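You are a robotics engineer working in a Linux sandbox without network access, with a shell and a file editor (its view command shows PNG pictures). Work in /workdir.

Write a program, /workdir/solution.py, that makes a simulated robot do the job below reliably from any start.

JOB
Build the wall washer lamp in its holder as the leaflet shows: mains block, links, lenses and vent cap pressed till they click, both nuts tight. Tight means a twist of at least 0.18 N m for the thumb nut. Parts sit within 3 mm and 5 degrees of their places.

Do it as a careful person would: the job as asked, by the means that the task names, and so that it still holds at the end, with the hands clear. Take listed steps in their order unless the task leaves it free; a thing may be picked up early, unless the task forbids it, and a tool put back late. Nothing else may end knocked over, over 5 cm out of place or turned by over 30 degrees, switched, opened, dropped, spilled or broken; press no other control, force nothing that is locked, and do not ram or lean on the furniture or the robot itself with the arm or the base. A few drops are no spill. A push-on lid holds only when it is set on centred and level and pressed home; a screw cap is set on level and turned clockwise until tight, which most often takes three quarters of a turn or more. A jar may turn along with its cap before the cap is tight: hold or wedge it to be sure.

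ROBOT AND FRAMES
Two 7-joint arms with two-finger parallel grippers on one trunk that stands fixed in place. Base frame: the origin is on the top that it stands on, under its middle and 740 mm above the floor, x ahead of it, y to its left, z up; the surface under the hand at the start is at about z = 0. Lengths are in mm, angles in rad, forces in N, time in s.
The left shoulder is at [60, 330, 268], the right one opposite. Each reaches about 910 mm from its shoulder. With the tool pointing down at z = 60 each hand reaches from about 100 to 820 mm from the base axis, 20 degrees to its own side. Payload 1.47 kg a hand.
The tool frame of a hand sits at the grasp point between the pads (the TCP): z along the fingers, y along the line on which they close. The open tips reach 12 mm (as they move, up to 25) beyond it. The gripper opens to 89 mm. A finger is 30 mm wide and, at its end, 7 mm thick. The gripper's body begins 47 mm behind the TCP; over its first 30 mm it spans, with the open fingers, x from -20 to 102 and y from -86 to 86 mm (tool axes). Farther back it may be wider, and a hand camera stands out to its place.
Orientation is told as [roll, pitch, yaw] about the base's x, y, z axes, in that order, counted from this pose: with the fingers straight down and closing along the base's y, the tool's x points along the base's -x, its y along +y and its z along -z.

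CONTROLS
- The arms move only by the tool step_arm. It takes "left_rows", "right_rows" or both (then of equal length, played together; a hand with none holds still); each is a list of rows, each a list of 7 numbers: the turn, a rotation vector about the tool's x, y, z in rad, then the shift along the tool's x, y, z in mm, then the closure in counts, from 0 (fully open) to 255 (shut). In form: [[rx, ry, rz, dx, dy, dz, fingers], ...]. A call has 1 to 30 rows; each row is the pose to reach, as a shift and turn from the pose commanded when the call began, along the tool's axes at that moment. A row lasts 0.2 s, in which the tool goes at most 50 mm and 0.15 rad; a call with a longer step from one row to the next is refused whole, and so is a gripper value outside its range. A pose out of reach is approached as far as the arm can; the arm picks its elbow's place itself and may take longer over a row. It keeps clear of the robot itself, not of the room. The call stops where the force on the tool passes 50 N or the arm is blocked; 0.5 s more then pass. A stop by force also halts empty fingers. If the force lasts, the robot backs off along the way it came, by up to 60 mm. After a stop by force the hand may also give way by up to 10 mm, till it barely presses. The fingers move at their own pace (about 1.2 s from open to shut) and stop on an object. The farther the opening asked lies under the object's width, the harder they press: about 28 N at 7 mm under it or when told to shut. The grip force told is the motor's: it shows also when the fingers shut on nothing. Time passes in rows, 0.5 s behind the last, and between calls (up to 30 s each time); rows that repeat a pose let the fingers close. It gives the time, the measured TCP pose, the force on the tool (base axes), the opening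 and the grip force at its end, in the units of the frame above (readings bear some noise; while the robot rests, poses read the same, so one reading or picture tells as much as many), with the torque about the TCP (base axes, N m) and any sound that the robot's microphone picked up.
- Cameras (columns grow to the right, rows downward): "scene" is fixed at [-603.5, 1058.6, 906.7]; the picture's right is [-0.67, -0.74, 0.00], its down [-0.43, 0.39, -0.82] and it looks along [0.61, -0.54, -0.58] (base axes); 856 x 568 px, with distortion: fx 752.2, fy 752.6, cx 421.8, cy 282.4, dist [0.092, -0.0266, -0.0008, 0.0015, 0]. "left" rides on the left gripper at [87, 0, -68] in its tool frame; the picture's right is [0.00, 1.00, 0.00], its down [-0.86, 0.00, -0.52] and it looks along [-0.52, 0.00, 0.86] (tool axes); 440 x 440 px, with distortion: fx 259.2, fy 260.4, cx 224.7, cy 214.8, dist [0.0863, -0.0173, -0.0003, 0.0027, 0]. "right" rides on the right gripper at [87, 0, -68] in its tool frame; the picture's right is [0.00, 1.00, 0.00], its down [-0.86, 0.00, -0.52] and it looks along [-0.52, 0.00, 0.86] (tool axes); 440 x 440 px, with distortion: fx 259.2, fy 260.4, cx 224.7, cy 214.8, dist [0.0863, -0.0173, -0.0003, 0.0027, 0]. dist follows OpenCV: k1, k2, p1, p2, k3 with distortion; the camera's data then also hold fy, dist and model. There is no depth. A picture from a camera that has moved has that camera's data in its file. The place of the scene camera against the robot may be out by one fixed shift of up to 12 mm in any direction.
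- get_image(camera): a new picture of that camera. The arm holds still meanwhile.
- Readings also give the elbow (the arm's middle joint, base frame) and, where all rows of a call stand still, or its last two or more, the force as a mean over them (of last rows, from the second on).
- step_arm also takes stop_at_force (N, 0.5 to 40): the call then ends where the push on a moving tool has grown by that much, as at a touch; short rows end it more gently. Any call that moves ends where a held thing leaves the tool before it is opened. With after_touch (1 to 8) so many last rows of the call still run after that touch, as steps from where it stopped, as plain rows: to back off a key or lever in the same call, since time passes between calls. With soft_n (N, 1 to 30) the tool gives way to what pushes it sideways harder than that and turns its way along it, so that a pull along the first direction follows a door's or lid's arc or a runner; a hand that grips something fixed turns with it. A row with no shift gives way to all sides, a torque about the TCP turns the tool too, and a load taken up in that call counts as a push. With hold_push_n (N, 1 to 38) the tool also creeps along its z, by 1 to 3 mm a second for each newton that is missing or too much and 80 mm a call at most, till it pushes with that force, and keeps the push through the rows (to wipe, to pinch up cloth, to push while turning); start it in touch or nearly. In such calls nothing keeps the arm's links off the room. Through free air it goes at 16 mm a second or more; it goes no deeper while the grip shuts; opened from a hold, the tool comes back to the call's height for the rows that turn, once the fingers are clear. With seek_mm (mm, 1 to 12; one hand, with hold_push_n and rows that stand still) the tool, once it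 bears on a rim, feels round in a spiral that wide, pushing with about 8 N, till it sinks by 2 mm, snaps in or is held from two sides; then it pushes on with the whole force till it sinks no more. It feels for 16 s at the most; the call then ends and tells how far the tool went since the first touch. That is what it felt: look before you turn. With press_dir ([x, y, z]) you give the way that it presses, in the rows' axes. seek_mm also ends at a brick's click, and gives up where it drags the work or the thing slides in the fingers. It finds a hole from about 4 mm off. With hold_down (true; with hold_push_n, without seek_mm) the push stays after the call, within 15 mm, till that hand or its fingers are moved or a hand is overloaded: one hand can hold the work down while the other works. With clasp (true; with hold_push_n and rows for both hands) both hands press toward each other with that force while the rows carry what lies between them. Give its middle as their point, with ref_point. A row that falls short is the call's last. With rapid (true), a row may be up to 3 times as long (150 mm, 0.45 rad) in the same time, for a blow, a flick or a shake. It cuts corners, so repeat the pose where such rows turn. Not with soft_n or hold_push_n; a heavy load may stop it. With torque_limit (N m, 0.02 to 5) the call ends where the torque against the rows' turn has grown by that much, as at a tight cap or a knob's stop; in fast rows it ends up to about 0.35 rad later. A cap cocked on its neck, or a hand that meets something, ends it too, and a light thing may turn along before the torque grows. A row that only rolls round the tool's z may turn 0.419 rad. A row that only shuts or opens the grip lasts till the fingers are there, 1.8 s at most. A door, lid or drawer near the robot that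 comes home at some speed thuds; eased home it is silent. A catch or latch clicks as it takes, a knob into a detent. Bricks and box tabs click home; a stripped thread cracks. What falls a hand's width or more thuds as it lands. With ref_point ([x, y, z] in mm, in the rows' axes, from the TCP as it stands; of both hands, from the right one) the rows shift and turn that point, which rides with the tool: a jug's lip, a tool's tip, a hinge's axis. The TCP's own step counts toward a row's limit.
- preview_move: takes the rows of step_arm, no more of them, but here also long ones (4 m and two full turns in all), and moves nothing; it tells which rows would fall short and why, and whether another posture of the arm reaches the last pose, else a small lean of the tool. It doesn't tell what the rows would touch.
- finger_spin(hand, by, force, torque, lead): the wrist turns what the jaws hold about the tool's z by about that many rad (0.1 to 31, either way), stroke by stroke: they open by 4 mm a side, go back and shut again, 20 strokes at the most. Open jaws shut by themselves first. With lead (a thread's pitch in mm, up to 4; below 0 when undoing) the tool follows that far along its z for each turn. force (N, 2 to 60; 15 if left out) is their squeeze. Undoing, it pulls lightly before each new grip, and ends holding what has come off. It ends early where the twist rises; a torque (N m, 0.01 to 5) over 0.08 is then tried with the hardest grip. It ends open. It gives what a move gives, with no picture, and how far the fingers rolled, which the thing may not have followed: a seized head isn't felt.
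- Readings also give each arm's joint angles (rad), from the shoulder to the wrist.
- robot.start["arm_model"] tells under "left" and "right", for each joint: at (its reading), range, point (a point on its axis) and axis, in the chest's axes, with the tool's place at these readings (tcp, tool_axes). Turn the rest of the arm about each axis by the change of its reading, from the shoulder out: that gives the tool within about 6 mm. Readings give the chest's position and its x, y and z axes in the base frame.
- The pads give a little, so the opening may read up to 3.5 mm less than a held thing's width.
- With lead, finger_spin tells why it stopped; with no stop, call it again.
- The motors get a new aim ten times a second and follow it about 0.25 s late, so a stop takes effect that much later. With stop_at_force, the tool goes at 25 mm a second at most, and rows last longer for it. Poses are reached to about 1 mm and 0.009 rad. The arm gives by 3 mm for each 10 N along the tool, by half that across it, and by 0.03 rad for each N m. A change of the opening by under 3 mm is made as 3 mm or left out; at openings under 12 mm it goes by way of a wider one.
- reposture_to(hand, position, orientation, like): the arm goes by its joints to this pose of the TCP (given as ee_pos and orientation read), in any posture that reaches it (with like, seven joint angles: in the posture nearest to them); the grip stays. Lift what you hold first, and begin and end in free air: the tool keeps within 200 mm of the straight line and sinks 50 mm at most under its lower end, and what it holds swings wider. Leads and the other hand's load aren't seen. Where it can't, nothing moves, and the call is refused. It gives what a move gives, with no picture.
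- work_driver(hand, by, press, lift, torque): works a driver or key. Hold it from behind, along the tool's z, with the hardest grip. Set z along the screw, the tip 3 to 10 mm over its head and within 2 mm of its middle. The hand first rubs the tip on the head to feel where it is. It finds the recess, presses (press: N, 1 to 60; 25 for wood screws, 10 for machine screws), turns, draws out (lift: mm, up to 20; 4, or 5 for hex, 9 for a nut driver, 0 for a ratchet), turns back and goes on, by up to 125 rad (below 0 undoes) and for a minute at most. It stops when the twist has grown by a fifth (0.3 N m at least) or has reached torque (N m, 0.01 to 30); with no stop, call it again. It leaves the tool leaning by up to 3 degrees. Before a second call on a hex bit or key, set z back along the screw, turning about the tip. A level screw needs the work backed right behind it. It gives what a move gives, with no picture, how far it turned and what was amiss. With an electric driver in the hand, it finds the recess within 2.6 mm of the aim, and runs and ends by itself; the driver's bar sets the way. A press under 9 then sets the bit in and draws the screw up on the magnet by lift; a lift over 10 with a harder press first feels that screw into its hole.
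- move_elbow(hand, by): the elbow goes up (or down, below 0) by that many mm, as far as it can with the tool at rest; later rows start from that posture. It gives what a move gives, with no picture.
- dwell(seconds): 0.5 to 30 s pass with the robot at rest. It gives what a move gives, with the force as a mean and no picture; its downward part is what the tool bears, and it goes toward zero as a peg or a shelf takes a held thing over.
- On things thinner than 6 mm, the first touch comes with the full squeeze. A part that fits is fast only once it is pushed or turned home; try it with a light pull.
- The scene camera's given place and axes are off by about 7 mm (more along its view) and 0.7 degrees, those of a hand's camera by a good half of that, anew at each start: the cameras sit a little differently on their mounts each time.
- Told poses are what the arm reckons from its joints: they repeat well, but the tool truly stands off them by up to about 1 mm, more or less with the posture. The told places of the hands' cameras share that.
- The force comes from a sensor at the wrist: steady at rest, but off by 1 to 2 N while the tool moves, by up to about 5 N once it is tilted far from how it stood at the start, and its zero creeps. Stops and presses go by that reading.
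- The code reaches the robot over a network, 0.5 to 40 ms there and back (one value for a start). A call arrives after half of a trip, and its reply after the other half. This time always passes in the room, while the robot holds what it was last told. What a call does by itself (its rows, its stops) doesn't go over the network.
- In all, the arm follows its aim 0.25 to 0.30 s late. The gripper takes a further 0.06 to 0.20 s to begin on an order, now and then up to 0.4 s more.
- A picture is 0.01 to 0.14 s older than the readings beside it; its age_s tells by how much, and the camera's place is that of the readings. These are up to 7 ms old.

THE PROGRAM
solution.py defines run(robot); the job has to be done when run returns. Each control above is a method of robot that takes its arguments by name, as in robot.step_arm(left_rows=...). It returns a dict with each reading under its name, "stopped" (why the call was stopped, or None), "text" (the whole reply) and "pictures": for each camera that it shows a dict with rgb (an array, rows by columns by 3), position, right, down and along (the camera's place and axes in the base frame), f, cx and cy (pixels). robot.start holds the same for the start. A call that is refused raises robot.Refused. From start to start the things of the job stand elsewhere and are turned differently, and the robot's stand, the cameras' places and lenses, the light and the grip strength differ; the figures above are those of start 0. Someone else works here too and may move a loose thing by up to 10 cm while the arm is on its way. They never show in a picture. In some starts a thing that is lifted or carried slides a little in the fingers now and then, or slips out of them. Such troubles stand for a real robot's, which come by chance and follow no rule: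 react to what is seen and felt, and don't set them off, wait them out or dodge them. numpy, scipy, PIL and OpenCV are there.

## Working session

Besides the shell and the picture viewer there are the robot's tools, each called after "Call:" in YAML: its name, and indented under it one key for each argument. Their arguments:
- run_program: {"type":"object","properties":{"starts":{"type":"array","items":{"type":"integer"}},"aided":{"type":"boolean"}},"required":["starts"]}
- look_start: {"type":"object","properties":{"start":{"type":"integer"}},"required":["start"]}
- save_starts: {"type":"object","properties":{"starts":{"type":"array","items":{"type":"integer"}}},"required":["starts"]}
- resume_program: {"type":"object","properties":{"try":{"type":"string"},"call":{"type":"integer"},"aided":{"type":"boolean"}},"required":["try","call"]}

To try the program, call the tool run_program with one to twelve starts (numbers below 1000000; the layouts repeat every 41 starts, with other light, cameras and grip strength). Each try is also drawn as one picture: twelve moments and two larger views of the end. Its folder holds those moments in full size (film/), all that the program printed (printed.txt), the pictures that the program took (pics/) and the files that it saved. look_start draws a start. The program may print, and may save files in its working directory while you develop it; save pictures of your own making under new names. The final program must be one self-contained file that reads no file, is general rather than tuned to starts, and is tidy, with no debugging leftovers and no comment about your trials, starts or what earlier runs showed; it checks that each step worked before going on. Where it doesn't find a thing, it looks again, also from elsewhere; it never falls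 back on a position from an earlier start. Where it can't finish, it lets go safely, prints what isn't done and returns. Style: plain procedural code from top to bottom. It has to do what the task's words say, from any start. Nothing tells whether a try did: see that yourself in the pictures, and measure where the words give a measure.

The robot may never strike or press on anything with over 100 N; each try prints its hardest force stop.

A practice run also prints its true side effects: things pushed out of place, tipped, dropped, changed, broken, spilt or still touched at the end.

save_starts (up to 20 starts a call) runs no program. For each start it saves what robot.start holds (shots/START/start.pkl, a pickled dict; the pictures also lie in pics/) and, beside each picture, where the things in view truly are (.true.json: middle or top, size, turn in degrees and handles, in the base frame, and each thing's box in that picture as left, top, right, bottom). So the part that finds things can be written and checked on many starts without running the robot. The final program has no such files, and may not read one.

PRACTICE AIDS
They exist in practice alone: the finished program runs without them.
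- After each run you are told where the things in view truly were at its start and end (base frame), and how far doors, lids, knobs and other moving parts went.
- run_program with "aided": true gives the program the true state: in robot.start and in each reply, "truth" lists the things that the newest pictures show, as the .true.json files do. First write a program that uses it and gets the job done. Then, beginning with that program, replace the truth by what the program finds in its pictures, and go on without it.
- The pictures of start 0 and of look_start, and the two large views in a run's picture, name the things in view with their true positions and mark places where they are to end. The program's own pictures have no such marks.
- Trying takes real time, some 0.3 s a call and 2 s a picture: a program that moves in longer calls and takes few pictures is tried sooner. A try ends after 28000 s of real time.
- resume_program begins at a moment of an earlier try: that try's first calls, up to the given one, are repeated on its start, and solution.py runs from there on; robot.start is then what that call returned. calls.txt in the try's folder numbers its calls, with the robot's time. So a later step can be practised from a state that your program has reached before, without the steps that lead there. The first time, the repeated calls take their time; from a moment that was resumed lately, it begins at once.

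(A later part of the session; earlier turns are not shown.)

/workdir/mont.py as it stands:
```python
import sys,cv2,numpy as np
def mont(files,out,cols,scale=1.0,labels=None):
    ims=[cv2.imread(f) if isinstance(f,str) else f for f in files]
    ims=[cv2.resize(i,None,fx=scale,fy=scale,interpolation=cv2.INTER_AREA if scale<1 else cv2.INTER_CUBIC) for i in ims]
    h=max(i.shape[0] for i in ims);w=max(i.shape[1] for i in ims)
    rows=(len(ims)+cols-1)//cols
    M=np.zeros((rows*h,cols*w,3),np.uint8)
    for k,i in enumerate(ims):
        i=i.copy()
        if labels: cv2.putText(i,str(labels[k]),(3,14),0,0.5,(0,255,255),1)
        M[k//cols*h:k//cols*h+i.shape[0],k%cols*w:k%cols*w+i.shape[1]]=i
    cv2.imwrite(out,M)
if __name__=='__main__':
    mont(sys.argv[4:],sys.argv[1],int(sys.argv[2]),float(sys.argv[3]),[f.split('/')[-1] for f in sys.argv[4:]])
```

View /workdir/v/m.png

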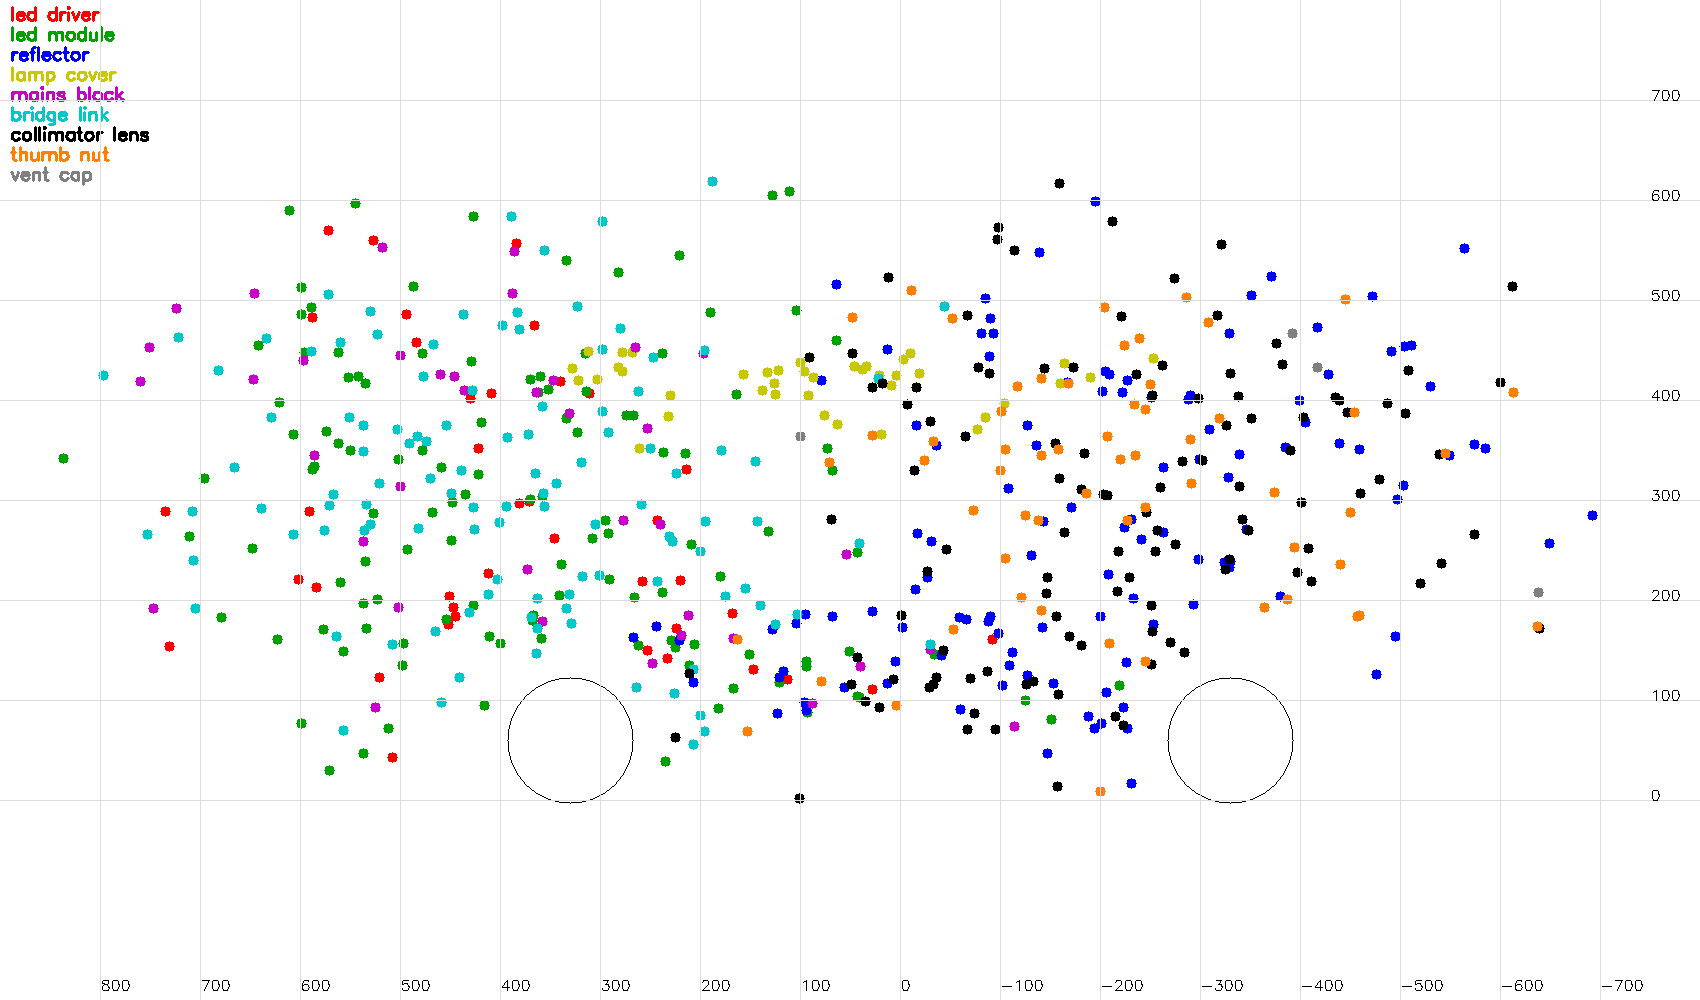

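```bash
cd /workdir; cat > geo.py <<'E'
import json,pickle,numpy as np,cv2
def load(f):
    f=f[:-4] if f.endswith('.png') else f
    c=json.load(open(f+'.json'))
    for k in('position','right','down','along','dist'): c[k]=np.array(c[k],float)
    c['rgb']=cv2.imread(f+'.png')[:,:,::-1].copy()
    return c
def K(c): return np.array([[c['f'],0,c['cx']],[0,c['fy'],c['cy']],[0,0,1]])
def Rc(c): return np.array([c['right'],c['down'],c['along']])
def ray(c,uv):
    p=cv2.undistortPoints(np.array(uv,float).reshape(-1,1,2),K(c),c['dist']).reshape(-1,2)
    d=np.c_[p,np.ones(len(p))]@Rc(c)
    return d/np.linalg.norm(d,axis=1)[:,None]
def onz(c,uv,z=0):
    d=ray(c,uv); return c['position']+d*((z-c['position'][2])/d[:,2])[:,None]
def proj(c,P):
    P=np.array(P,float); sh=P.shape[:-1]
    q=(P.reshape(-1,3)-c['position'])@Rc(c).T
    x,y=q[:,0]/q[:,2],q[:,1]/q[:,2]; r=x*x+y*y; k1,k2,p1,p2,k3=c['dist']
    s=1+k1*r+k2*r*r+k3*r**3
    u=x*s+2*p1*x*y+p2*(r+2*x*x); v=y*s+p1*(r+2*y*y)+2*p2*x*y
    return np.stack([u*c['f']+c['cx'],v*c['fy']+c['cy']],-1).reshape(sh+(2,))
def tri(obs):
    A=np.zeros((3,3));b=np.zeros(3)
    for c,uv in obs:
        d=ray(c,[uv])[0];M=np.eye(3)-np.outer(d,d);A+=M;b+=M@c['position']
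    return np.linalg.solve(A,b)
E
python3 -c "
from geo import *
r=load('shots/0/pics/000_right');l=load('shots/0/pics/000_left');s=load('shots/0/pics/000_scene')
print(onz(r,[(158,220)],2),onz(l,[(175,222)],2),onz(s,[(310,283),(455,214)],2))
b=onz(s,[(310,283),(455,214)],2)
u=(b[0]-b[1]);u/=np.linalg.norm(u)
d=ray(s,[(416,94)])[0]; t=((b[1]-s['position'])@u)/(d@u); print(u,s['position']+t*d)
"
```

```text
[[537.16077543 -75.57881816   2.        ]] [[541.00725466 351.1829888    2.        ]] [[498.21751167 382.43688732   2.        ]
 [501.72884525 -37.7839578    2.        ]]
[-8.35563263e-03  9.99965091e-01  2.70531247e-16] [638.81617993 -36.6384664  257.35656315]
```

```bash
cd /workdir; cat > xlib.py <<'E'
import numpy as np, time
from scipy.spatial.transform import Rotation as Rot
R0=np.diag([-1.,1,-1])
def ori(r,p,y): return Rot.from_euler('xyz',[r,p,y]).as_matrix()@R0
class S: pass
def init(robot):
    S.robot=robot; S.last=robot.start; S.grip={'left':0,'right':0}
def pose(h):
    return np.array(S.last[h+'_ee_pos']),ori(*S.last[h+'_orientation'])
def move(h,p,R=None,grip=None,step=45,show=False,**kw):
    while True:
        p0,Ra=pose(h)
        if R is None: R=Ra
        if grip is not None: S.grip[h]=grip
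        rv=Rot.from_matrix(Ra.T@R).as_rotvec(); d=Ra.T@(np.array(p,float)-p0)
        n=int(max(1,np.ceil(np.linalg.norm(d)/step),np.ceil(np.linalg.norm(rv)/0.14)))
        rows=[list(map(float,np.r_[rv*k/n,d*k/n]))+[S.grip[h]] for k in range(1,min(n,30)+1)]
        S.last=S.robot.step_arm(**{h+'_rows':rows},**kw)
        if show: print(S.last['text'],list(S.last.get('pictures',{})))
        else: print(h,'to',np.round(p,1),'at',S.last[h+'_ee_pos'],S.last[h+'_orientation'],S.last['stopped'])
        if n<=30 or S.last['stopped']: return S.last
def snap(h):
    r=S.robot.get_image(camera=h); return r['pictures'][h]
CAM=np.array([87,0,-68.]); AL=np.array([-0.5184,0,0.8551])
def view(h,target,dist,R):
    move(h,np.array(target)-R@(CAM+AL*dist),R); return snap(h)
E
cat xlib.py > solution.py; cat >> solution.py <<'E'
def run(robot):
    init(robot)
    move('right',[300,-330,300],show=True)
    r=robot.get_image(camera='left'); print(r.keys(),r['text'])
    print(robot.preview_move(left_rows=[[0,0,0,0,0,200,0]]))
    R=ori(0,-0.5,0)
    for s in (240,150,65):
        for y in (300,195,90,-15):
            view('left',[540+s*0.47,y,s*0.88],165,R if s>100 else ori(0,-0.2,0))
    move('left',[350,200,250],ori(0,0,0))
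    R=ori(0,0.3,0)
    for y in (300,220,140,60):
        view('left',[285,y,20],170,R)
    for y in (60,160,260):
        view('left',[425,y,40],170,ori(0,0,0))
    move('left',[350,300,250],ori(0,0,0))
E
```

```text
(no output)
```

Call:
run_program:
  starts: [0]
  aided: true

```text
start 0: the program ran to its end; ended at 31 s after 43 calls; force stops 0; side effects: none; picture: runs/004_start0/film.png
truly, at the start (base frame, mm): led driver middle [213.0, 584.0, 11.0], turned -165.0 degrees; led module middle [334.0, 586.0, 7.0], turned -68.0 degrees; reflector middle [184.0, -90.0, 10.0], turned -18.0 degrees; led module middle [493.0, 589.0, 7.0], turned 137.0 degrees; reflector middle [173.0, -2.0, 10.0], turned 174.0 degrees; led module middle [195.0, 427.0, 7.0], turned 174.0 degrees; reflector middle [467.0, -93.0, 10.0], turned 117.0 degrees; lamp cover middle [426.0, 157.0, 26.0], turned -98.0 degrees; mains block middle [421.0, 647.0, 9.0], turned -56.0 degrees; bridge link middle [486.0, 437.0, 7.0], turned 60.0 degrees; collimator lens middle [364.0, -65.0, 8.0], turned -46.0 degrees; bridge link middle [192.0, 705.0, 7.0], turned 158.0 degrees; collimator lens middle [579.0, -212.0, 8.0], turned -3.0 degrees; bridge link middle [463.0, 722.0, 7.0], turned -81.0 degrees; collimator lens middle [84.0, -215.0, 8.0], turned -158.0 degrees; thumb nut middle [280.0, -227.0, 9.0], turned 61.0 degrees
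truly, at the end (base frame, mm): led driver middle [213.0, 584.0, 11.0], turned -165.0 degrees; led module middle [334.0, 586.0, 7.0], turned -68.0 degrees; reflector middle [184.0, -90.0, 10.0], turned -18.0 degrees; led module middle [493.0, 589.0, 7.0], turned 137.0 degrees; reflector middle [173.0, -2.0, 10.0], turned 174.0 degrees; led module middle [195.0, 427.0, 7.0], turned 174.0 degrees; reflector middle [467.0, -93.0, 10.0], turned 117.0 degrees; lamp cover middle [426.0, 157.0, 26.0], turned -98.0 degrees; mains block middle [421.0, 647.0, 9.0], turned -56.0 degrees; bridge link middle [486.0, 437.0, 7.0], turned 60.0 degrees; collimator lens middle [364.0, -65.0, 8.0], turned -46.0 degrees; bridge link middle [192.0, 705.0, 7.0], turned 158.0 degrees; collimator lens middle [579.0, -212.0, 8.0], turned -3.0 degrees; bridge link middle [463.0, 722.0, 7.0], turned -81.0 degrees; collimator lens middle [84.0, -215.0, 8.0], turned -158.0 degrees; thumb nut middle [280.0, -227.0, 9.0], turned 61.0 degrees
ens', 'centre': [364.0, -65.0, 8.0], 'size': [38.0, 38.0, 16.0], 'yaw': -46.0, 'tilt': 0, 'foot_top_z': [0.0, 16.0]}, {'name': 'bridge link', 'centre': [192.0, 705.0, 7.0], 'size': [20.0, 16.0, 14.0], 'yaw': 158.0, 'tilt': 0, 'foot_top_z': [0.0, 14.0]}, {'name': 'collimator lens', 'centre': [579.0, -212.0, 8.0], 'size': [38.0, 38.0, 16.0], 'yaw': -3.0, 'tilt': 0, 'foot_top_z': [0.0, 16.0]}, {'name': 'bridge link', 'centre': [463.0, 722.0, 7.0], 'size': [20.0, 16.0, 14.0], 'yaw': -81.0, 'tilt': 0, 'foot_top_z': [0.0, 14.0]}, {'name': 'collimator lens', 'centre': [84.0, -215.0, 8.0], 'size': [38.0, 38.0, 16.0], 'yaw': -158.0, 'tilt': 0, 'foot_top_z': [0.0, 16.0]}, {'name': 'thumb nut', 'centre': [280.0, -227.0, 9.0], 'size': [26.0, 26.0, 18.0], 'yaw': 61.0, 'tilt':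 0, 'foot_top_z': [0.0, 18.0]}], 'pictures': {}}
left to [619. 300. 276.] at [619.0, 299.2, 276.6] [0.002, -0.499, 0.002] None
left to [619. 195. 276.] at [618.6, 196.3, 276.0] [0.002, -0.501, 0.0] None
left to [619.  90. 276.] at [619.4, 89.5, 276.7] [0.002, -0.501, -0.002] None
left to [619. -15. 276.] at [616.2, -14.3, 275.3] [-0.006, -0.501, -0.023] None
left to [576.7 300.  196.8] at [571.3, 298.6, 198.2] [-0.007, -0.499, 0.023] None
left to [576.7 195.  196.8] at [577.3, 194.6, 195.6] [0.009, -0.499, 0.002] None
left to [576.7  90.  196.8] at [576.0, 89.7, 197.5] [0.005, -0.501, -0.005] None
left to [576.7 -15.  196.8] at [577.0, -13.8, 196.7] [-0.01, -0.499, 0.005] None
left to [557.5 300.  129.1] at [558.3, 301.1, 130.5] [0.0, -0.202, -0.009] None
left to [557.5 195.  129.1] at [558.0, 194.6, 128.6] [0.003, -0.203, 0.002] None
left to [557.5  90.  129.1] at [557.9, 89.7, 129.3] [-0.002, -0.196, 0.003] None
left to [557.5 -15.  129.1] at [556.6, -14.4, 128.6] [-0.003, -0.201, -0.012] None
left to [350 200 250] at [385.3, 159.4, 230.2] [0.003, -0.033, 0.012] None
left to [306.8 300.   94.2] at [384.5, 160.3, 229.1] [0.005, -0.032, 0.012] None
left to [306.8 220.   94.2] at [384.6, 160.2, 229.2] [0.005, -0.032, 0.012] None
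left to [306.8 140.   94.2] at [384.6, 160.2, 229.2] [0.005, -0.032, 0.012] None
left to [306.8  60.   94.2] at [384.6, 160.2, 229.2] [0.005, -0.032, 0.012] None
left to [423.9  60.  117.4] at [384.6, 160.2, 229.2] [0.005, -0.032, 0.012] None
left to [423.9 160.  117.4] at [384.6, 160.2, 229.2] [0.005, -0.032, 0.012] None
left to [423.9 260.  117.4] at [424.1, 260.3, 116.8] [-0.002, 0.003, -0.002] None
left to [350 300 250] at [349.0, 299.4, 250.4] [0.0, -0.005, 0.002] None
```

```bash
cd /workdir; cut -c1-900 runs/004_start0/printed.txt | head -60; ls runs/004_start0 runs/004_start0/pics; head -30 runs/004_start0/calls.txt | cut -c1-200
```

```text
t: 3.2
left_ee_pos: [377.4, 439.4, 322.2]
left_orientation: [0.0, 0.0, 0.0]
left_ft_force: [0.1, 0.3, -0.2]
left_moment: [-0.04, 0.01, 0.0]
left_grip_width: 88.8
left_finger_force: 0.0
left_joint angles: [-0.799, -0.529, 0.358, 2.227, 0.18, 1.417, 2.627]
left_elbow: [-0.2, 240.9, 546.1]
right_ee_pos: [301.0, -329.8, 300.7]
right_orientation: [0.0, 0.0, 0.002]
right_ft_force: [-0.2, 0.1, 0.1]
right_moment: [-0.02, -0.04, -0.01]
right_grip_width: 88.8
right_finger_force: 0.1
right_joint angles: [0.483, -0.897, -0.311, 2.498, -0.243, 1.52, -2.843]
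right_elbow: [-107.9, -436.0, 490.1]
right joints allow a turn about the tool's z of: [6.283, -1.745]
chest position: [-0.1, -0.2, 268.1]
chest axes: [[1.0, 0.0, 0.0], [0.0, 1.0, 0.0], [0.0, 0.0, 1.0]] []
dict_keys(['stopped', 'text', 'taken', 'truth', 'pictures']) taken
{'stopped': None, 'text': 'every row is in reach', 'every row is in reach': '', 'truth': [{'name': 'led driver', 'centre': [213.0, 584.0, 11.0], 'size': [49.0, 40.0, 22.0], 'yaw': -165.0, 'tilt': 0, 'foot_top_z': [0.0, 22.0]}, {'name': 'led module', 'centre': [334.0, 586.0, 7.0], 'size': [50.0, 42.0, 14.0], 'yaw': -68.0, 'tilt': 0, 'foot_top_z': [0.0, 14.0]}, {'name': 'reflector', 'centre': [184.0, -90.0, 10.0], 'size': [38.0, 38.0, 20.0], 'yaw': -18.0, 'tilt': 0, 'foot_top_z': [0.0, 20.0]}, {'name': 'led module', 'centre': [493.0, 589.0, 7.0], 'size': [50.0, 42.0, 14.0], 'yaw': 137.0, 'tilt': 0, 'foot_top_z': [0.0, 14.0]}, {'name': 'reflector', 'centre': [173.0, -2.0, 10.0], 'size': [38.0, 38.0, 20.0], 'yaw': 174.0, 'tilt': 0, 'foot_top_z': [0.0, 20.0]}, {'name': 'led module', 'centre': [195.0, 427.0, 7.0], 'size': [50.0, 42.0, 14.0], 'yaw': 174.0, 'tilt': 0, 'foot_top_z': [0.0, 14.0]},
left to [619. 300. 276.] at [619.0, 299.2, 276.6] [0.002, -0.499, 0.002] None
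left to [619. 195. 276.] at [618.6, 196.3, 276.0] [0.002, -0.501, 0.0] None
left to [619.  90. 276.] at [619.4, 89.5, 276.7] [0.002, -0.501, -0.002] None
left to [619. -15. 276.] at [616.2, -14.3, 275.3] [-0.006, -0.501, -0.023] None
left to [576.7 300.  196.8] at [571.3, 298.6, 198.2] [-0.007, -0.499, 0.023] None
left to [576.7 195.  196.8] at [577.3, 194.6, 195.6] [0.009, -0.499, 0.002] None
left to [576.7  90.  196.8] at [576.0, 89.7, 197.5] [0.005, -0.501, -0.005] None
left to [576.7 -15.  196.8] at [577.0, -13.8, 196.7] [-0.01, -0.499, 0.005] None
left to [557.5 300.  129.1] at [558.3, 301.1, 130.5] [0.0, -0.202, -0.009] None
left to [557.5 195.  129.1] at [558.0, 194.6, 128.6] [0.003, -0.203, 0.002] None
left to [557.5  90.  129.1] at [557.9, 89.7, 129.3] [-0.002, -0.196, 0.003] None
left to [557.5 -15.  129.1] at [556.6, -14.4, 128.6] [-0.003, -0.201, -0.012] None
left to [350 200 250] at [385.3, 159.4, 230.2] [0.003, -0.033, 0.012] None
left to [306.8 300.   94.2] at [384.5, 160.3, 229.1] [0.005, -0.032, 0.012] None
left to [306.8 220.   94.2] at [384.6, 160.2, 229.2] [0.005, -0.032, 0.012] None
left to [306.8 140.   94.2] at [384.6, 160.2, 229.2] [0.005, -0.032, 0.012] None
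left to [306.8  60.   94.2] at [384.6, 160.2, 229.2] [0.005, -0.032, 0.012] None
left to [423.9  60.  117.4] at [384.6, 160.2, 229.2] [0.005, -0.032, 0.012] None
left to [423.9 160.  117.4] at [384.6, 160.2, 229.2] [0.005, -0.032, 0.012] None
left to [423.9 260.  117.4] at [424.1, 260.3, 116.8] [-0.002, 0.003, -0.002] None
left to [350 300 250] at [349.0, 299.4, 250.4] [0.0, -0.005, 0.002] None
runs/004_start0:
calls.txt
film
film.png
pics
printed.txt
solution.py

runs/004_start0/pics:
000_left.json
000_left.png
000_right.json
000_right.png
000_scene.json
000_scene.png
002_left.json
002_left.png
006_left.json
006_left.png
008_left.json
008_left.png
010_left.json
010_left.png
012_left.json
012_left.png
015_left.json
015_left.png
017_left.json
017_left.png
019_left.json
019_left.png
021_left.json
021_left.png
024_left.json
024_left.png
026_left.json
026_left.png
028_left.json
028_left.png
030_left.json
030_left.png
034_left.json
034_left.png
036_left.json
036_left.png
038_left.json
038_left.png
040_left.json
040_left.png
042_left.json
042_left.png
044_left.json
044_left.png
047_left.json
047_left.png
1 3.2 s step_arm
2 3.2 s get_image
3 3.2 s preview_move
4 5.4 s step_arm
5 5.4 s get_image
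6 6.6 s step_arm
7 6.6 s get_image
8 7.7 s step_arm
9 7.8 s get_image
10 10.0 s step_arm
11 10.0 s get_image
12 12.2 s step_arm
13 12.2 s get_image
14 13.3 s step_arm
15 13.3 s get_image
16 14.5 s step_arm
17 14.5 s get_image
18 15.8 s step_arm
19 15.8 s get_image
20 18.0 s step_arm
21 18.0 s get_image
22 19.2 s step_arm
23 19.2 s get_image
24 20.3 s step_arm
25 20.3 s get_image
26 22.0 s step_arm
27 22.0 s get_image
28 24.0 s step_arm
29 24.7 s step_arm
30 24.8 s get_image
```

```bash
cd /workdir; python3 -c "
from mont import *
import glob
f=sorted(glob.glob('runs/004_start0/pics/*_left.png'))[2:]
ims=[cv2.imread(x)[::-1,::-1] for x in f]
mont([i[90:] for i in ims[:4]],'v/m.png',2,2)
mont([i[90:] for i in ims[4:8]],'v/m2.png',2,2)
mont([i[90:] for i in ims[8:12]],'v/m3.png',2,2)
"
```

```text
(no output)
```

View /workdir/v/m.png

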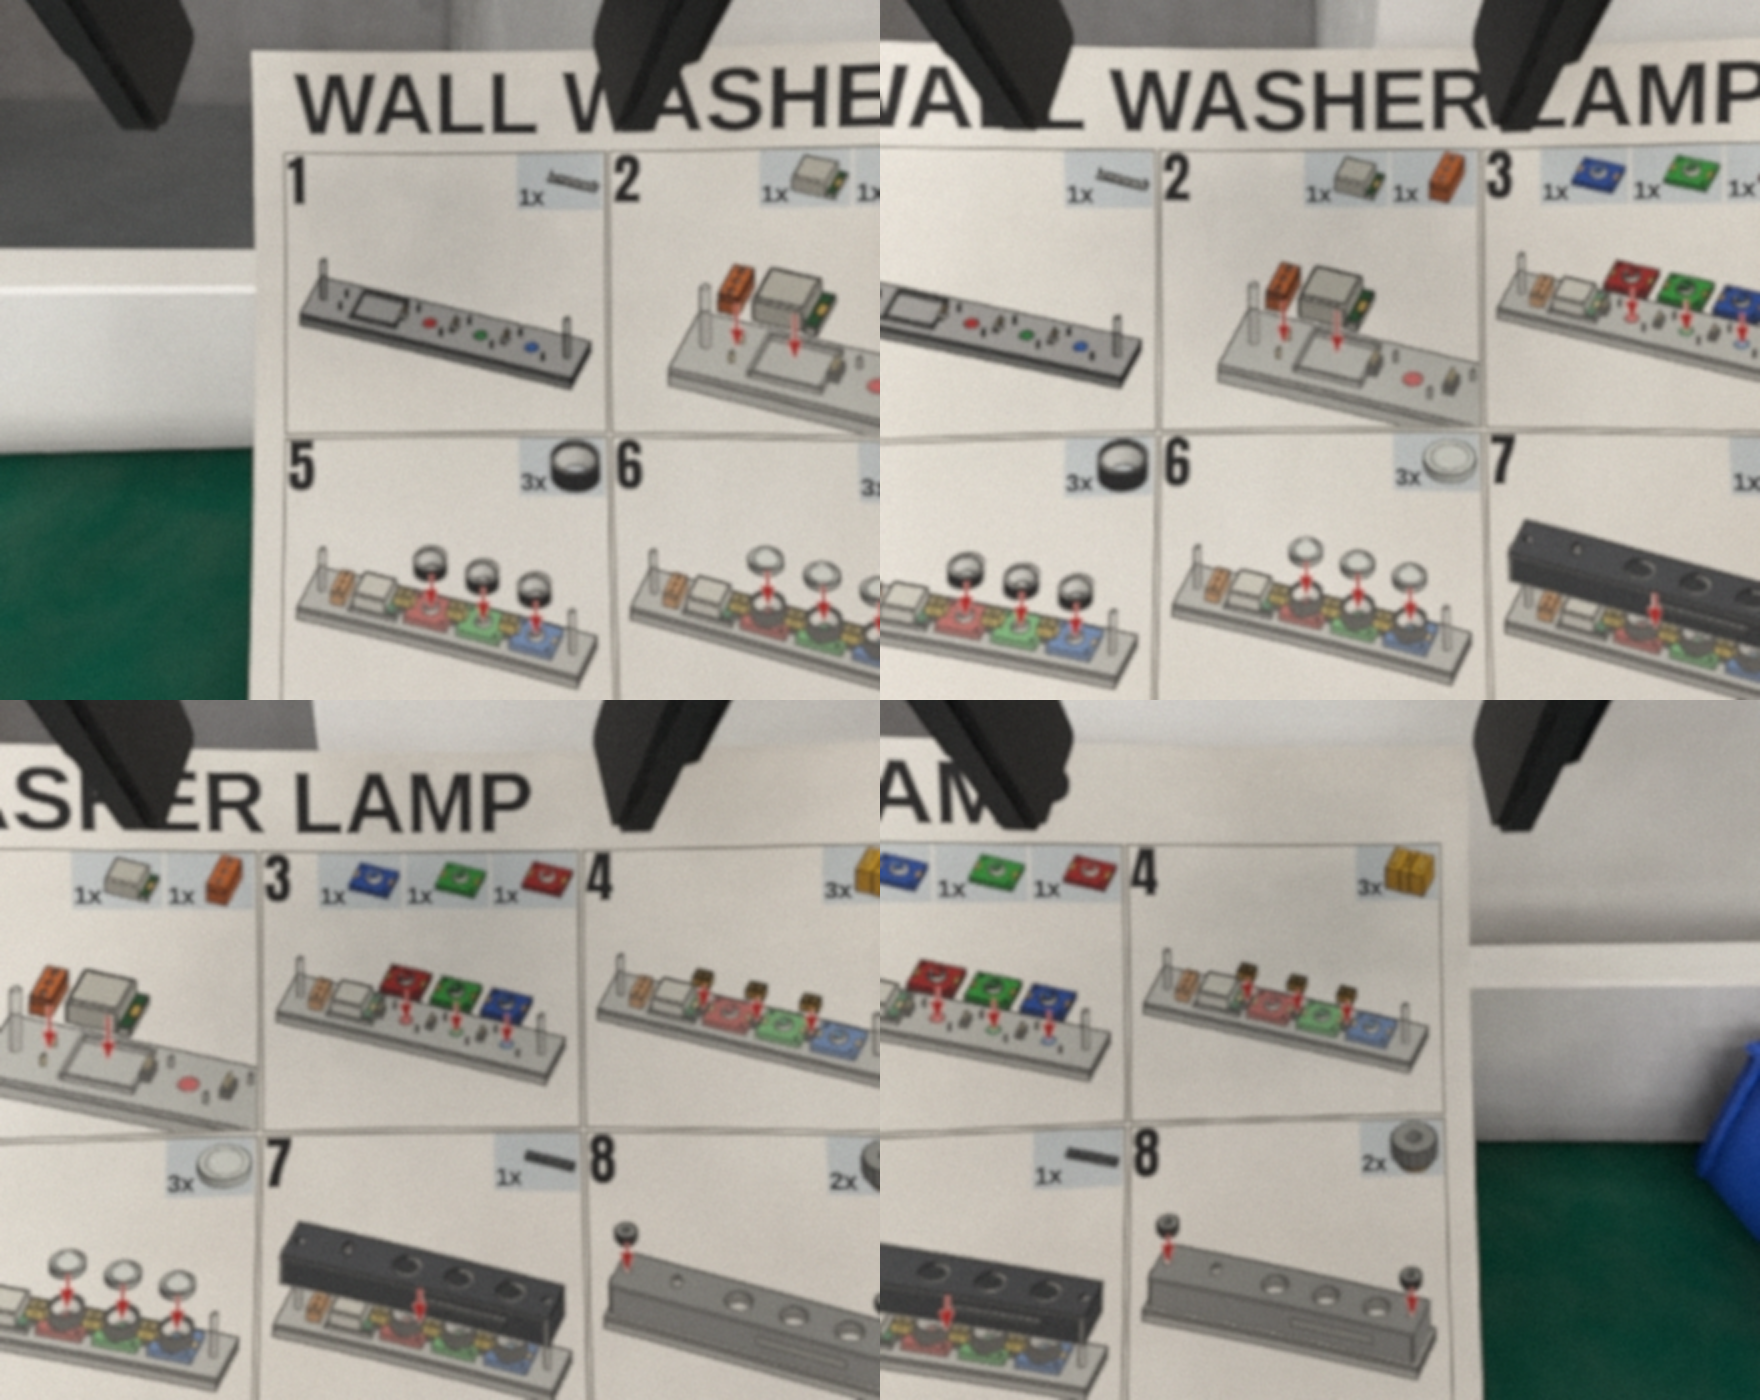

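View /workdir/v/m3.png

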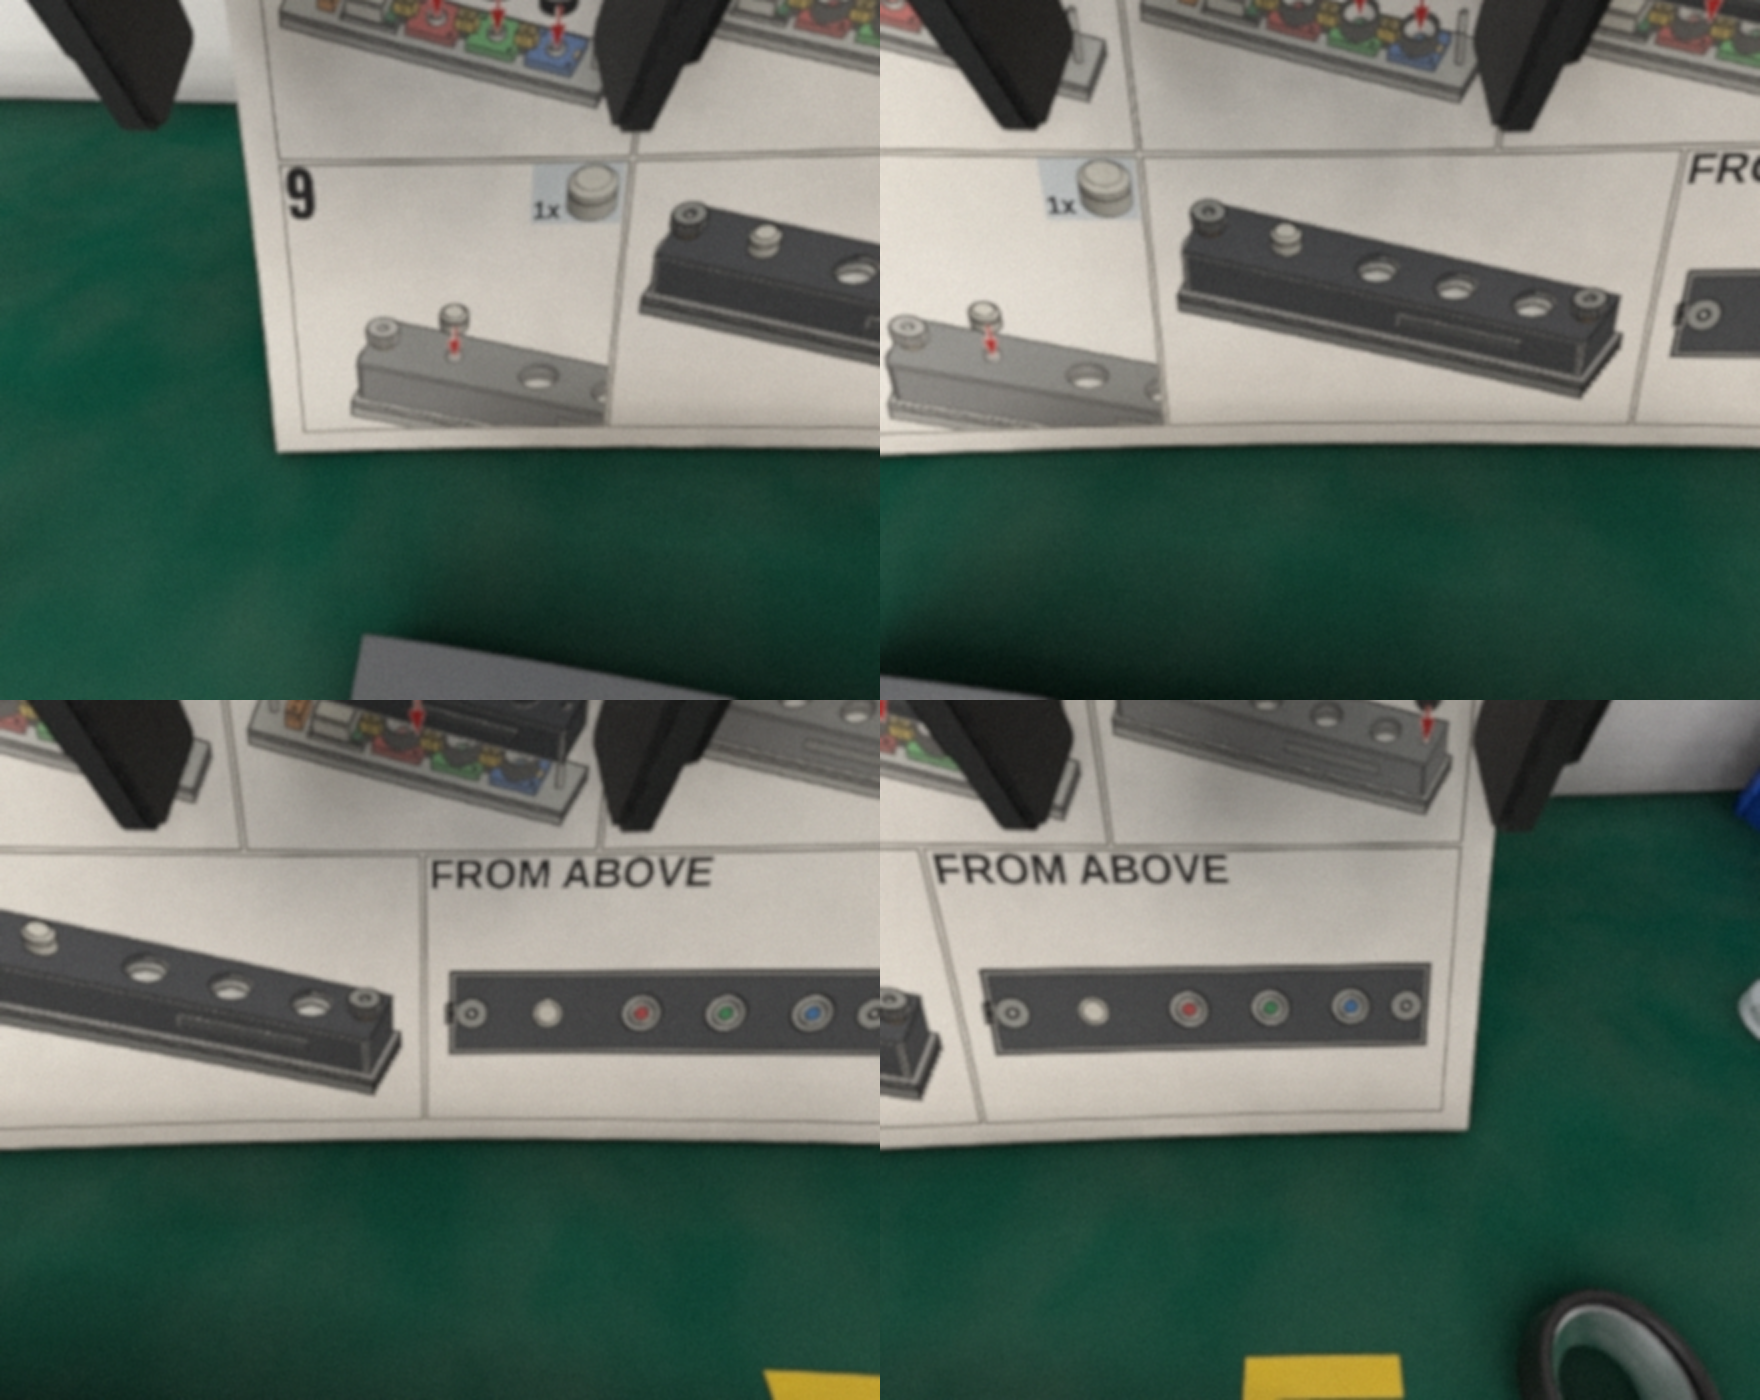

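View /workdir/runs/004_start0/film.png

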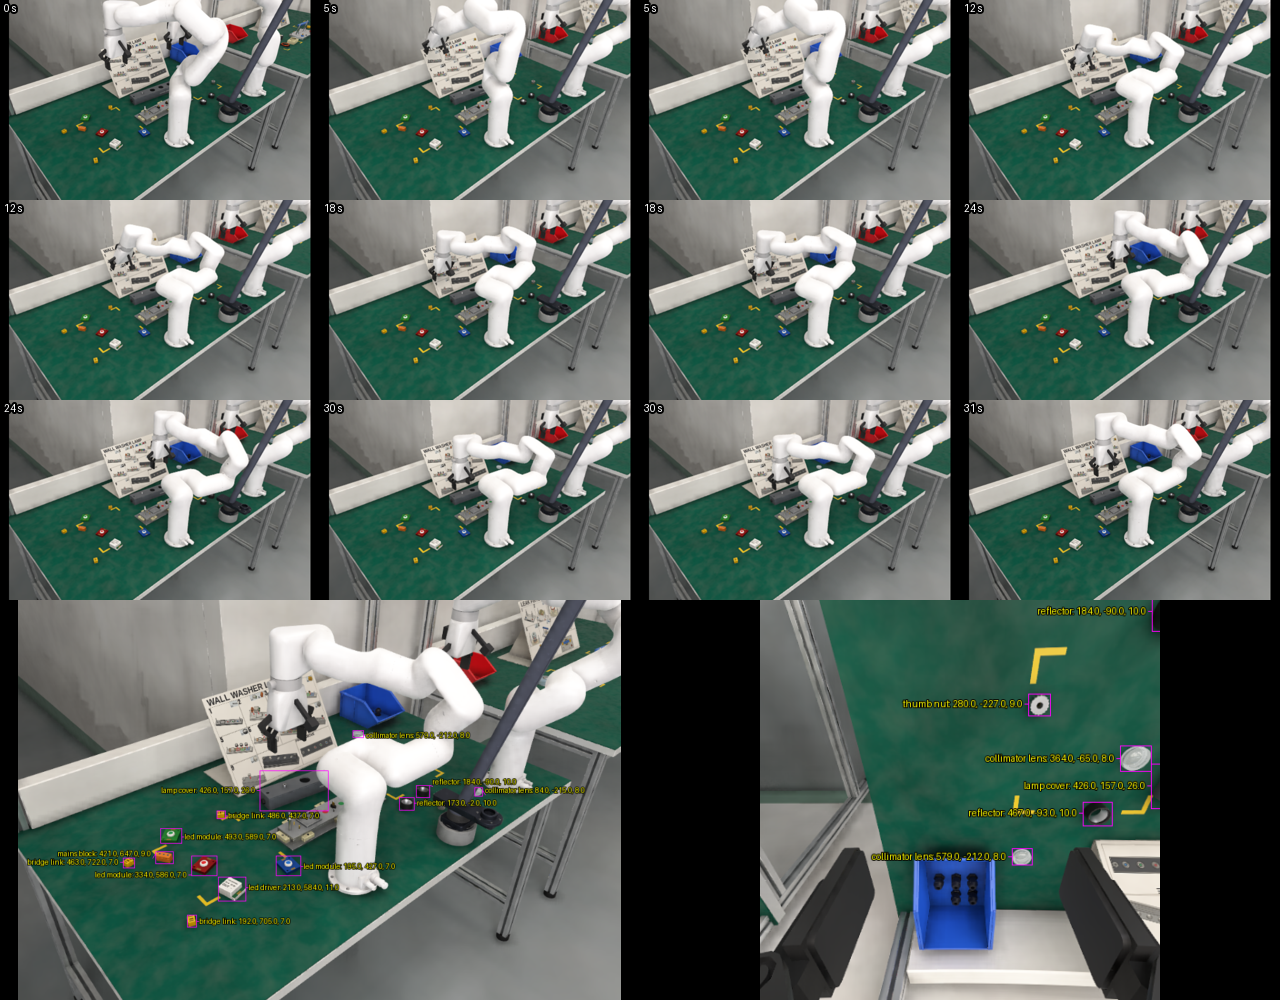

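```bash
cd /workdir; tail -16 runs/004_start0/calls.txt; ls runs/004_start0/film; python3 -c "
import pickle
for i in range(40):
    s=pickle.load(open(f'shots/{i}/start.pkl','rb'))
    print(i,s['left_joint angles'],s['right_joint angles'],s['chest position'],[k for k in s if 'allow' in k])
"
```

```text
28 24.0 s step_arm
29 24.7 s step_arm
30 24.8 s get_image
31 25.5 s step_arm
32 25.5 s get_image
33 26.3 s step_arm
34 26.3 s get_image
35 27.1 s step_arm
36 27.1 s get_image
37 27.8 s step_arm
38 27.8 s get_image
39 28.6 s step_arm
40 28.6 s get_image
41 30.0 s step_arm
42 30.0 s get_image
43 31.5 s step_arm
00_0s.png
01_5s.png
02_5s.png
03_12s.png
04_12s.png
05_18s.png
06_18s.png
07_24s.png
08_24s.png
09_30s.png
10_30s.png
11_31s.png
0 [-0.799, -0.529, 0.358, 2.227, 0.18, 1.417, 2.627] [0.75, 0.044, 0.089, 1.773, -0.005, 1.325, -2.302] [-0.1, -0.2, 268.1] []
1 [1.077, -0.557, -0.433, 2.217, -0.225, 1.443, -2.409] [1.45, -0.36, -0.88, 2.086, -0.283, 1.299, -2.463] [0.0, -0.0, 268.1] []
2 [-1.517, -0.264, -0.028, 1.967, -0.007, 1.436, 1.599] [0.696, 0.281, 0.084, 1.634, -0.024, 1.23, -2.356] [-0.1, 0.0, 268.1] []
3 [1.052, -0.367, -0.382, 2.154, -0.138, 1.33, -2.416] [1.365, -0.618, -0.846, 2.267, -0.461, 1.342, -2.409] [0.0, -0.2, 268.0] []
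4 [1.196, -0.447, -0.876, 2.023, -0.342, 1.424, -2.719] [1.054, -0.4, -0.382, 2.068, -0.147, 1.45, -2.424] [0.1, -0.0, 267.9] []
5 [-0.84, -0.604, 0.398, 2.257, 0.223, 1.456, 2.609] [0.407, 0.29, 0.286, 1.497, -0.082, 1.365, -2.443] [-0.2, 0.0, 268.0] []
6 [-1.033, -0.403, 0.799, 2.143, 0.295, 1.302, 2.786] [0.709, -0.223, -0.037, 1.955, -0.007, 1.41, -2.466] [-0.0, 0.2, 267.9] []
7 [-1.499, -0.26, -0.044, 1.946, -0.01, 1.457, 1.602] [0.688, 0.271, 0.094, 1.566, -0.024, 1.306, -2.354] [-0.1, 0.0, 267.9] []
8 [1.037, -0.628, -0.569, 2.126, -0.321, 1.564, -2.581] [0.644, -0.215, 0.026, 1.979, 0.005, 1.377, -2.473] [0.0, -0.0, 268.1] []
9 [1.419, -0.684, -0.892, 2.299, -0.531, 1.347, -2.361] [0.763, -0.229, -0.086, 1.936, -0.019, 1.435, -2.461] [-0.0, -0.1, 268.0] []
10 [-0.585, -0.447, 0.185, 2.128, 0.08, 1.456, 2.714] [0.775, 0.058, 0.073, 1.784, -0.005, 1.3, -2.293] [0.1, -0.1, 268.0] []
11 [0.621, 0.272, 0.152, 1.703, -0.045, 1.168, -2.356] [-0.981, -0.557, 0.342, 2.152, 0.178, 1.522, 2.443] [-0.0, -0.2, 268.1] []
12 [-1.424, -0.26, -0.014, 2.161, -0.003, 1.241, 1.705] [0.499, 0.044, 0.119, 1.637, -0.005, 1.461, -2.524] [-0.1, 0.0, 267.8] []
13 [0.675, -0.272, -0.257, 2.215, -0.073, 1.192, -2.686] [1.436, -0.44, -0.887, 2.171, -0.349, 1.276, -2.438] [0.1, 0.0, 268.0] []
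14 [0.552, -0.113, 0.175, 1.885, 0.021, 1.367, -2.419] [-1.223, -0.321, 0.733, 2.032, 0.218, 1.356, 2.578] [-0.0, -0.0, 268.0] []
15 [0.476, 0.07, 0.14, 1.967, -0.01, 1.107, -2.52] [-1.089, -0.522, 0.77, 2.114, 0.361, 1.431, 2.698] [0.0, -0.0, 267.9] []
16 [0.485, 0.021, 0.117, 1.883, -0.003, 1.237, -2.538] [-1.553, 0.726, 1.883, 1.974, -0.688, 1.464, -2.632] [-0.1, 0.1, 267.9] []
17 [-0.532, -0.223, 0.094, 2.166, 0.021, 1.196, 2.693] [0.752, 0.077, 0.112, 1.716, -0.009, 1.349, -2.278] [-0.2, -0.1, 267.9] []
18 [0.639, -0.443, -0.304, 2.316, -0.134, 1.255, -2.737] [1.447, -0.403, -0.911, 2.201, -0.335, 1.216, -2.445] [-0.0, -0.1, 268.0] []
19 [-1.513, -0.26, -0.031, 1.944, -0.007, 1.456, 1.599] [0.527, 0.182, 0.206, 1.539, -0.037, 1.424, -2.409] [-0.1, 0.1, 268.0] []
20 [0.742, 0.326, 0.079, 1.447, -0.026, 1.368, -2.32] [-0.948, -0.421, 0.291, 2.135, 0.119, 1.412, 2.442] [-0.1, 0.1, 268.1] []
21 [0.695, -0.187, -0.227, 2.138, -0.045, 1.185, -2.653] [1.433, -0.513, -0.84, 2.087, -0.38, 1.424, -2.423] [-0.1, 0.3, 268.0] []
22 [0.463, 0.105, 0.208, 1.583, -0.023, 1.456, -2.47] [-1.285, -0.335, 0.707, 2.087, 0.222, 1.318, 2.48] [0.0, -0.1, 268.0] []
23 [-1.471, -0.26, -0.03, 1.946, -0.009, 1.457, 1.644] [0.354, 0.12, 0.318, 1.847, -0.042, 1.182, -2.454] [-0.1, -0.1, 268.0] []
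24 [0.7, -0.148, 0.009, 2.059, 0.002, 1.23, -2.433] [1.162, -0.62, -0.958, 2.168, -0.504, 1.391, -2.74] [0.1, 0.1, 268.1] []
25 [0.487, 0.298, 0.232, 1.396, -0.068, 1.454, -2.424] [-1.047, -0.553, 0.527, 2.244, 0.272, 1.395, 2.505] [0.0, -0.0, 268.0] []
26 [-0.747, -0.677, 0.162, 2.361, 0.103, 1.452, 2.51] [0.794, 0.086, 0.07, 1.784, -0.007, 1.271, -2.276] [0.0, -0.1, 268.0] []
27 [0.625, -0.459, -0.281, 2.171, -0.124, 1.415, -2.747] [1.044, -0.513, -0.408, 2.225, -0.197, 1.398, -2.424] [-0.0, -0.1, 267.8] []
28 [0.663, -0.367, -0.272, 2.147, -0.101, 1.349, -2.712] [1.089, -0.473, -0.433, 2.206, -0.194, 1.372, -2.407] [0.2, -0.0, 268.1] []
29 [0.689, 0.239, 0.065, 1.651, -0.016, 1.251, -2.386] [-1.234, -0.244, -0.016, 2.231, -0.005, 1.155, 1.894] [-0.1, 0.1, 267.9] []
30 [0.698, -0.187, -0.009, 2.042, -0.002, 1.288, -2.45] [1.34, -0.679, -0.81, 2.251, -0.478, 1.417, -2.405] [-0.2, -0.2, 268.0] []
31 [-0.485, -0.274, 0.131, 2.225, 0.038, 1.189, 2.768] [0.475, 0.386, 0.248, 1.489, -0.096, 1.279, -2.41] [0.2, -0.1, 268.0] []
32 [1.098, -0.536, -0.445, 2.215, -0.223, 1.422, -2.402] [0.806, -0.271, -0.143, 1.962, -0.038, 1.449, -2.468] [0.0, -0.1, 268.0] []
33 [0.841, -0.262, -0.176, 2.14, -0.047, 1.262, -2.456] [1.344, -0.665, -0.754, 2.112, -0.436, 1.55, -2.426] [0.0, -0.1, 268.0] []
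34 [0.977, -0.438, -0.71, 2.248, -0.297, 1.25, -2.73] [0.763, -0.229, -0.087, 2.084, -0.021, 1.286, -2.459] [0.2, 0.1, 267.9] []
35 [-0.799, -0.403, 0.311, 2.142, 0.122, 1.388, 2.608] [0.527, 0.166, 0.183, 1.48, -0.031, 1.499, -2.431] [0.0, 0.0, 268.0] []
36 [0.487, 0.035, 0.103, 2.007, -0.003, 1.1, -2.55] [1.588, -0.737, -0.906, 1.983, -0.559, 1.658, -2.361] [0.1, 0.0, 268.1] []
37 [1.375, -0.899, -0.78, 2.262, -0.583, 1.602, -2.34] [0.763, -0.23, -0.089, 2.044, -0.021, 1.328, -2.459] [0.0, 0.0, 267.8] []
38 [1.154, -0.567, -0.911, 2.21, -0.45, 1.328, -2.702] [0.674, -0.113, 0.058, 1.991, 0.007, 1.262, -2.412] [-0.1, -0.3, 268.1] []
39 [1.452, -0.733, -0.803, 2.107, -0.504, 1.59, -2.356] [0.763, -0.229, -0.087, 1.93, -0.019, 1.438, -2.461] [-0.2, -0.0, 268.0] []
```

```bash
cd /workdir; cat > kin0.py <<'E'
import pickle,numpy as np
from scipy.spatial.transform import Rotation as Rot
np.set_printoptions(precision=3,suppress=True,linewidth=150)
def fk(m,q):
    R=np.eye(3);t=np.zeros(3);P=[];A=[]
    for p,a,d in zip(np.array(m['point']),np.array(m['axis']),np.array(q)-m['at']):
        P.append(R@p+t);A.append(R@a)
        Q=Rot.from_rotvec(a/np.linalg.norm(a)*d).as_matrix()
        t=t+R@(p-Q@p);R=R@Q
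    return np.array(P),np.array(A),R@m['tcp']+t,R@np.array(m['tool_axes']).T
for i in (0,11):
  s=pickle.load(open(f'shots/{i}/start.pkl','rb'))
  for h in('left','right'):
    P,A,t,R=fk(s['arm_model'][h],np.zeros(7)); print(i,h);print(np.c_[P,A]);print(t,R)
E
python3 kin0.py
```

```text
0 left
[[ 60.    330.      0.      0.      0.     -1.   ]
 [ 60.    330.      0.      0.      1.      0.   ]
 [ 59.956 329.99  293.029   0.      0.     -1.   ]
 [112.541 330.074 293.044   0.      1.     -0.   ]
 [ 35.13  330.032 635.548  -0.     -0.     -1.   ]
 [ 35.13  330.032 635.548  -0.      1.     -0.   ]
 [-40.849 330.025 732.491   0.     -0.     -1.   ]]
[-40.84  330.057 882.291] [[-1.  0. -0.]
 [-0. -1.  0.]
 [-0.  0.  1.]]
0 right
[[  60.    -330.       0.       0.       0.       1.   ]
 [  60.    -330.       0.      -0.       1.       0.   ]
 [  60.034 -329.972  292.989   -0.      -0.       1.   ]
 [ 112.486 -329.973  293.005    0.       1.      -0.   ]
 [  34.944 -329.941  635.53    -0.      -0.       1.   ]
 [  34.944 -329.941  635.53     0.       1.      -0.   ]
 [ -40.985 -329.957  732.518    0.       0.       1.   ]]
[ -40.905 -330.022  882.318] [[-1. -0.  0.]
 [ 0. -1.  0.]
 [ 0.  0.  1.]]
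11 left
[[ 60.    330.      0.      0.      0.     -1.   ]
 [ 60.    330.      0.     -0.      1.      0.   ]
 [ 59.975 330.025 293.043  -0.      0.     -1.   ]
 [112.505 330.052 293.042   0.      1.     -0.   ]
 [ 35.029 330.046 635.539   0.     -0.     -1.   ]
 [ 35.029 330.046 635.539   0.      1.      0.   ]
 [-40.945 330.039 732.47    0.     -0.     -1.   ]]
[-40.952 330.059 882.27 ] [[-1. -0. -0.]
 [ 0. -1.  0.]
 [-0.  0.  1.]]
11 right
[[  60.    -330.       0.       0.       0.       1.   ]
 [  60.    -330.       0.      -0.       1.       0.   ]
 [  59.981 -330.015  293.082    0.       0.       1.   ]
 [ 112.519 -330.016  292.975   -0.       1.      -0.   ]
 [  34.938 -329.945  635.43    -0.       0.       1.   ]
 [  34.938 -329.945  635.43    -0.       1.      -0.   ]
 [ -41.07  -329.949  732.486   -0.      -0.       1.   ]]
[ -41.115 -329.935  882.286] [[-1.  0. -0.]
 [-0. -1. -0.]
 [-0. -0.  1.]]
```

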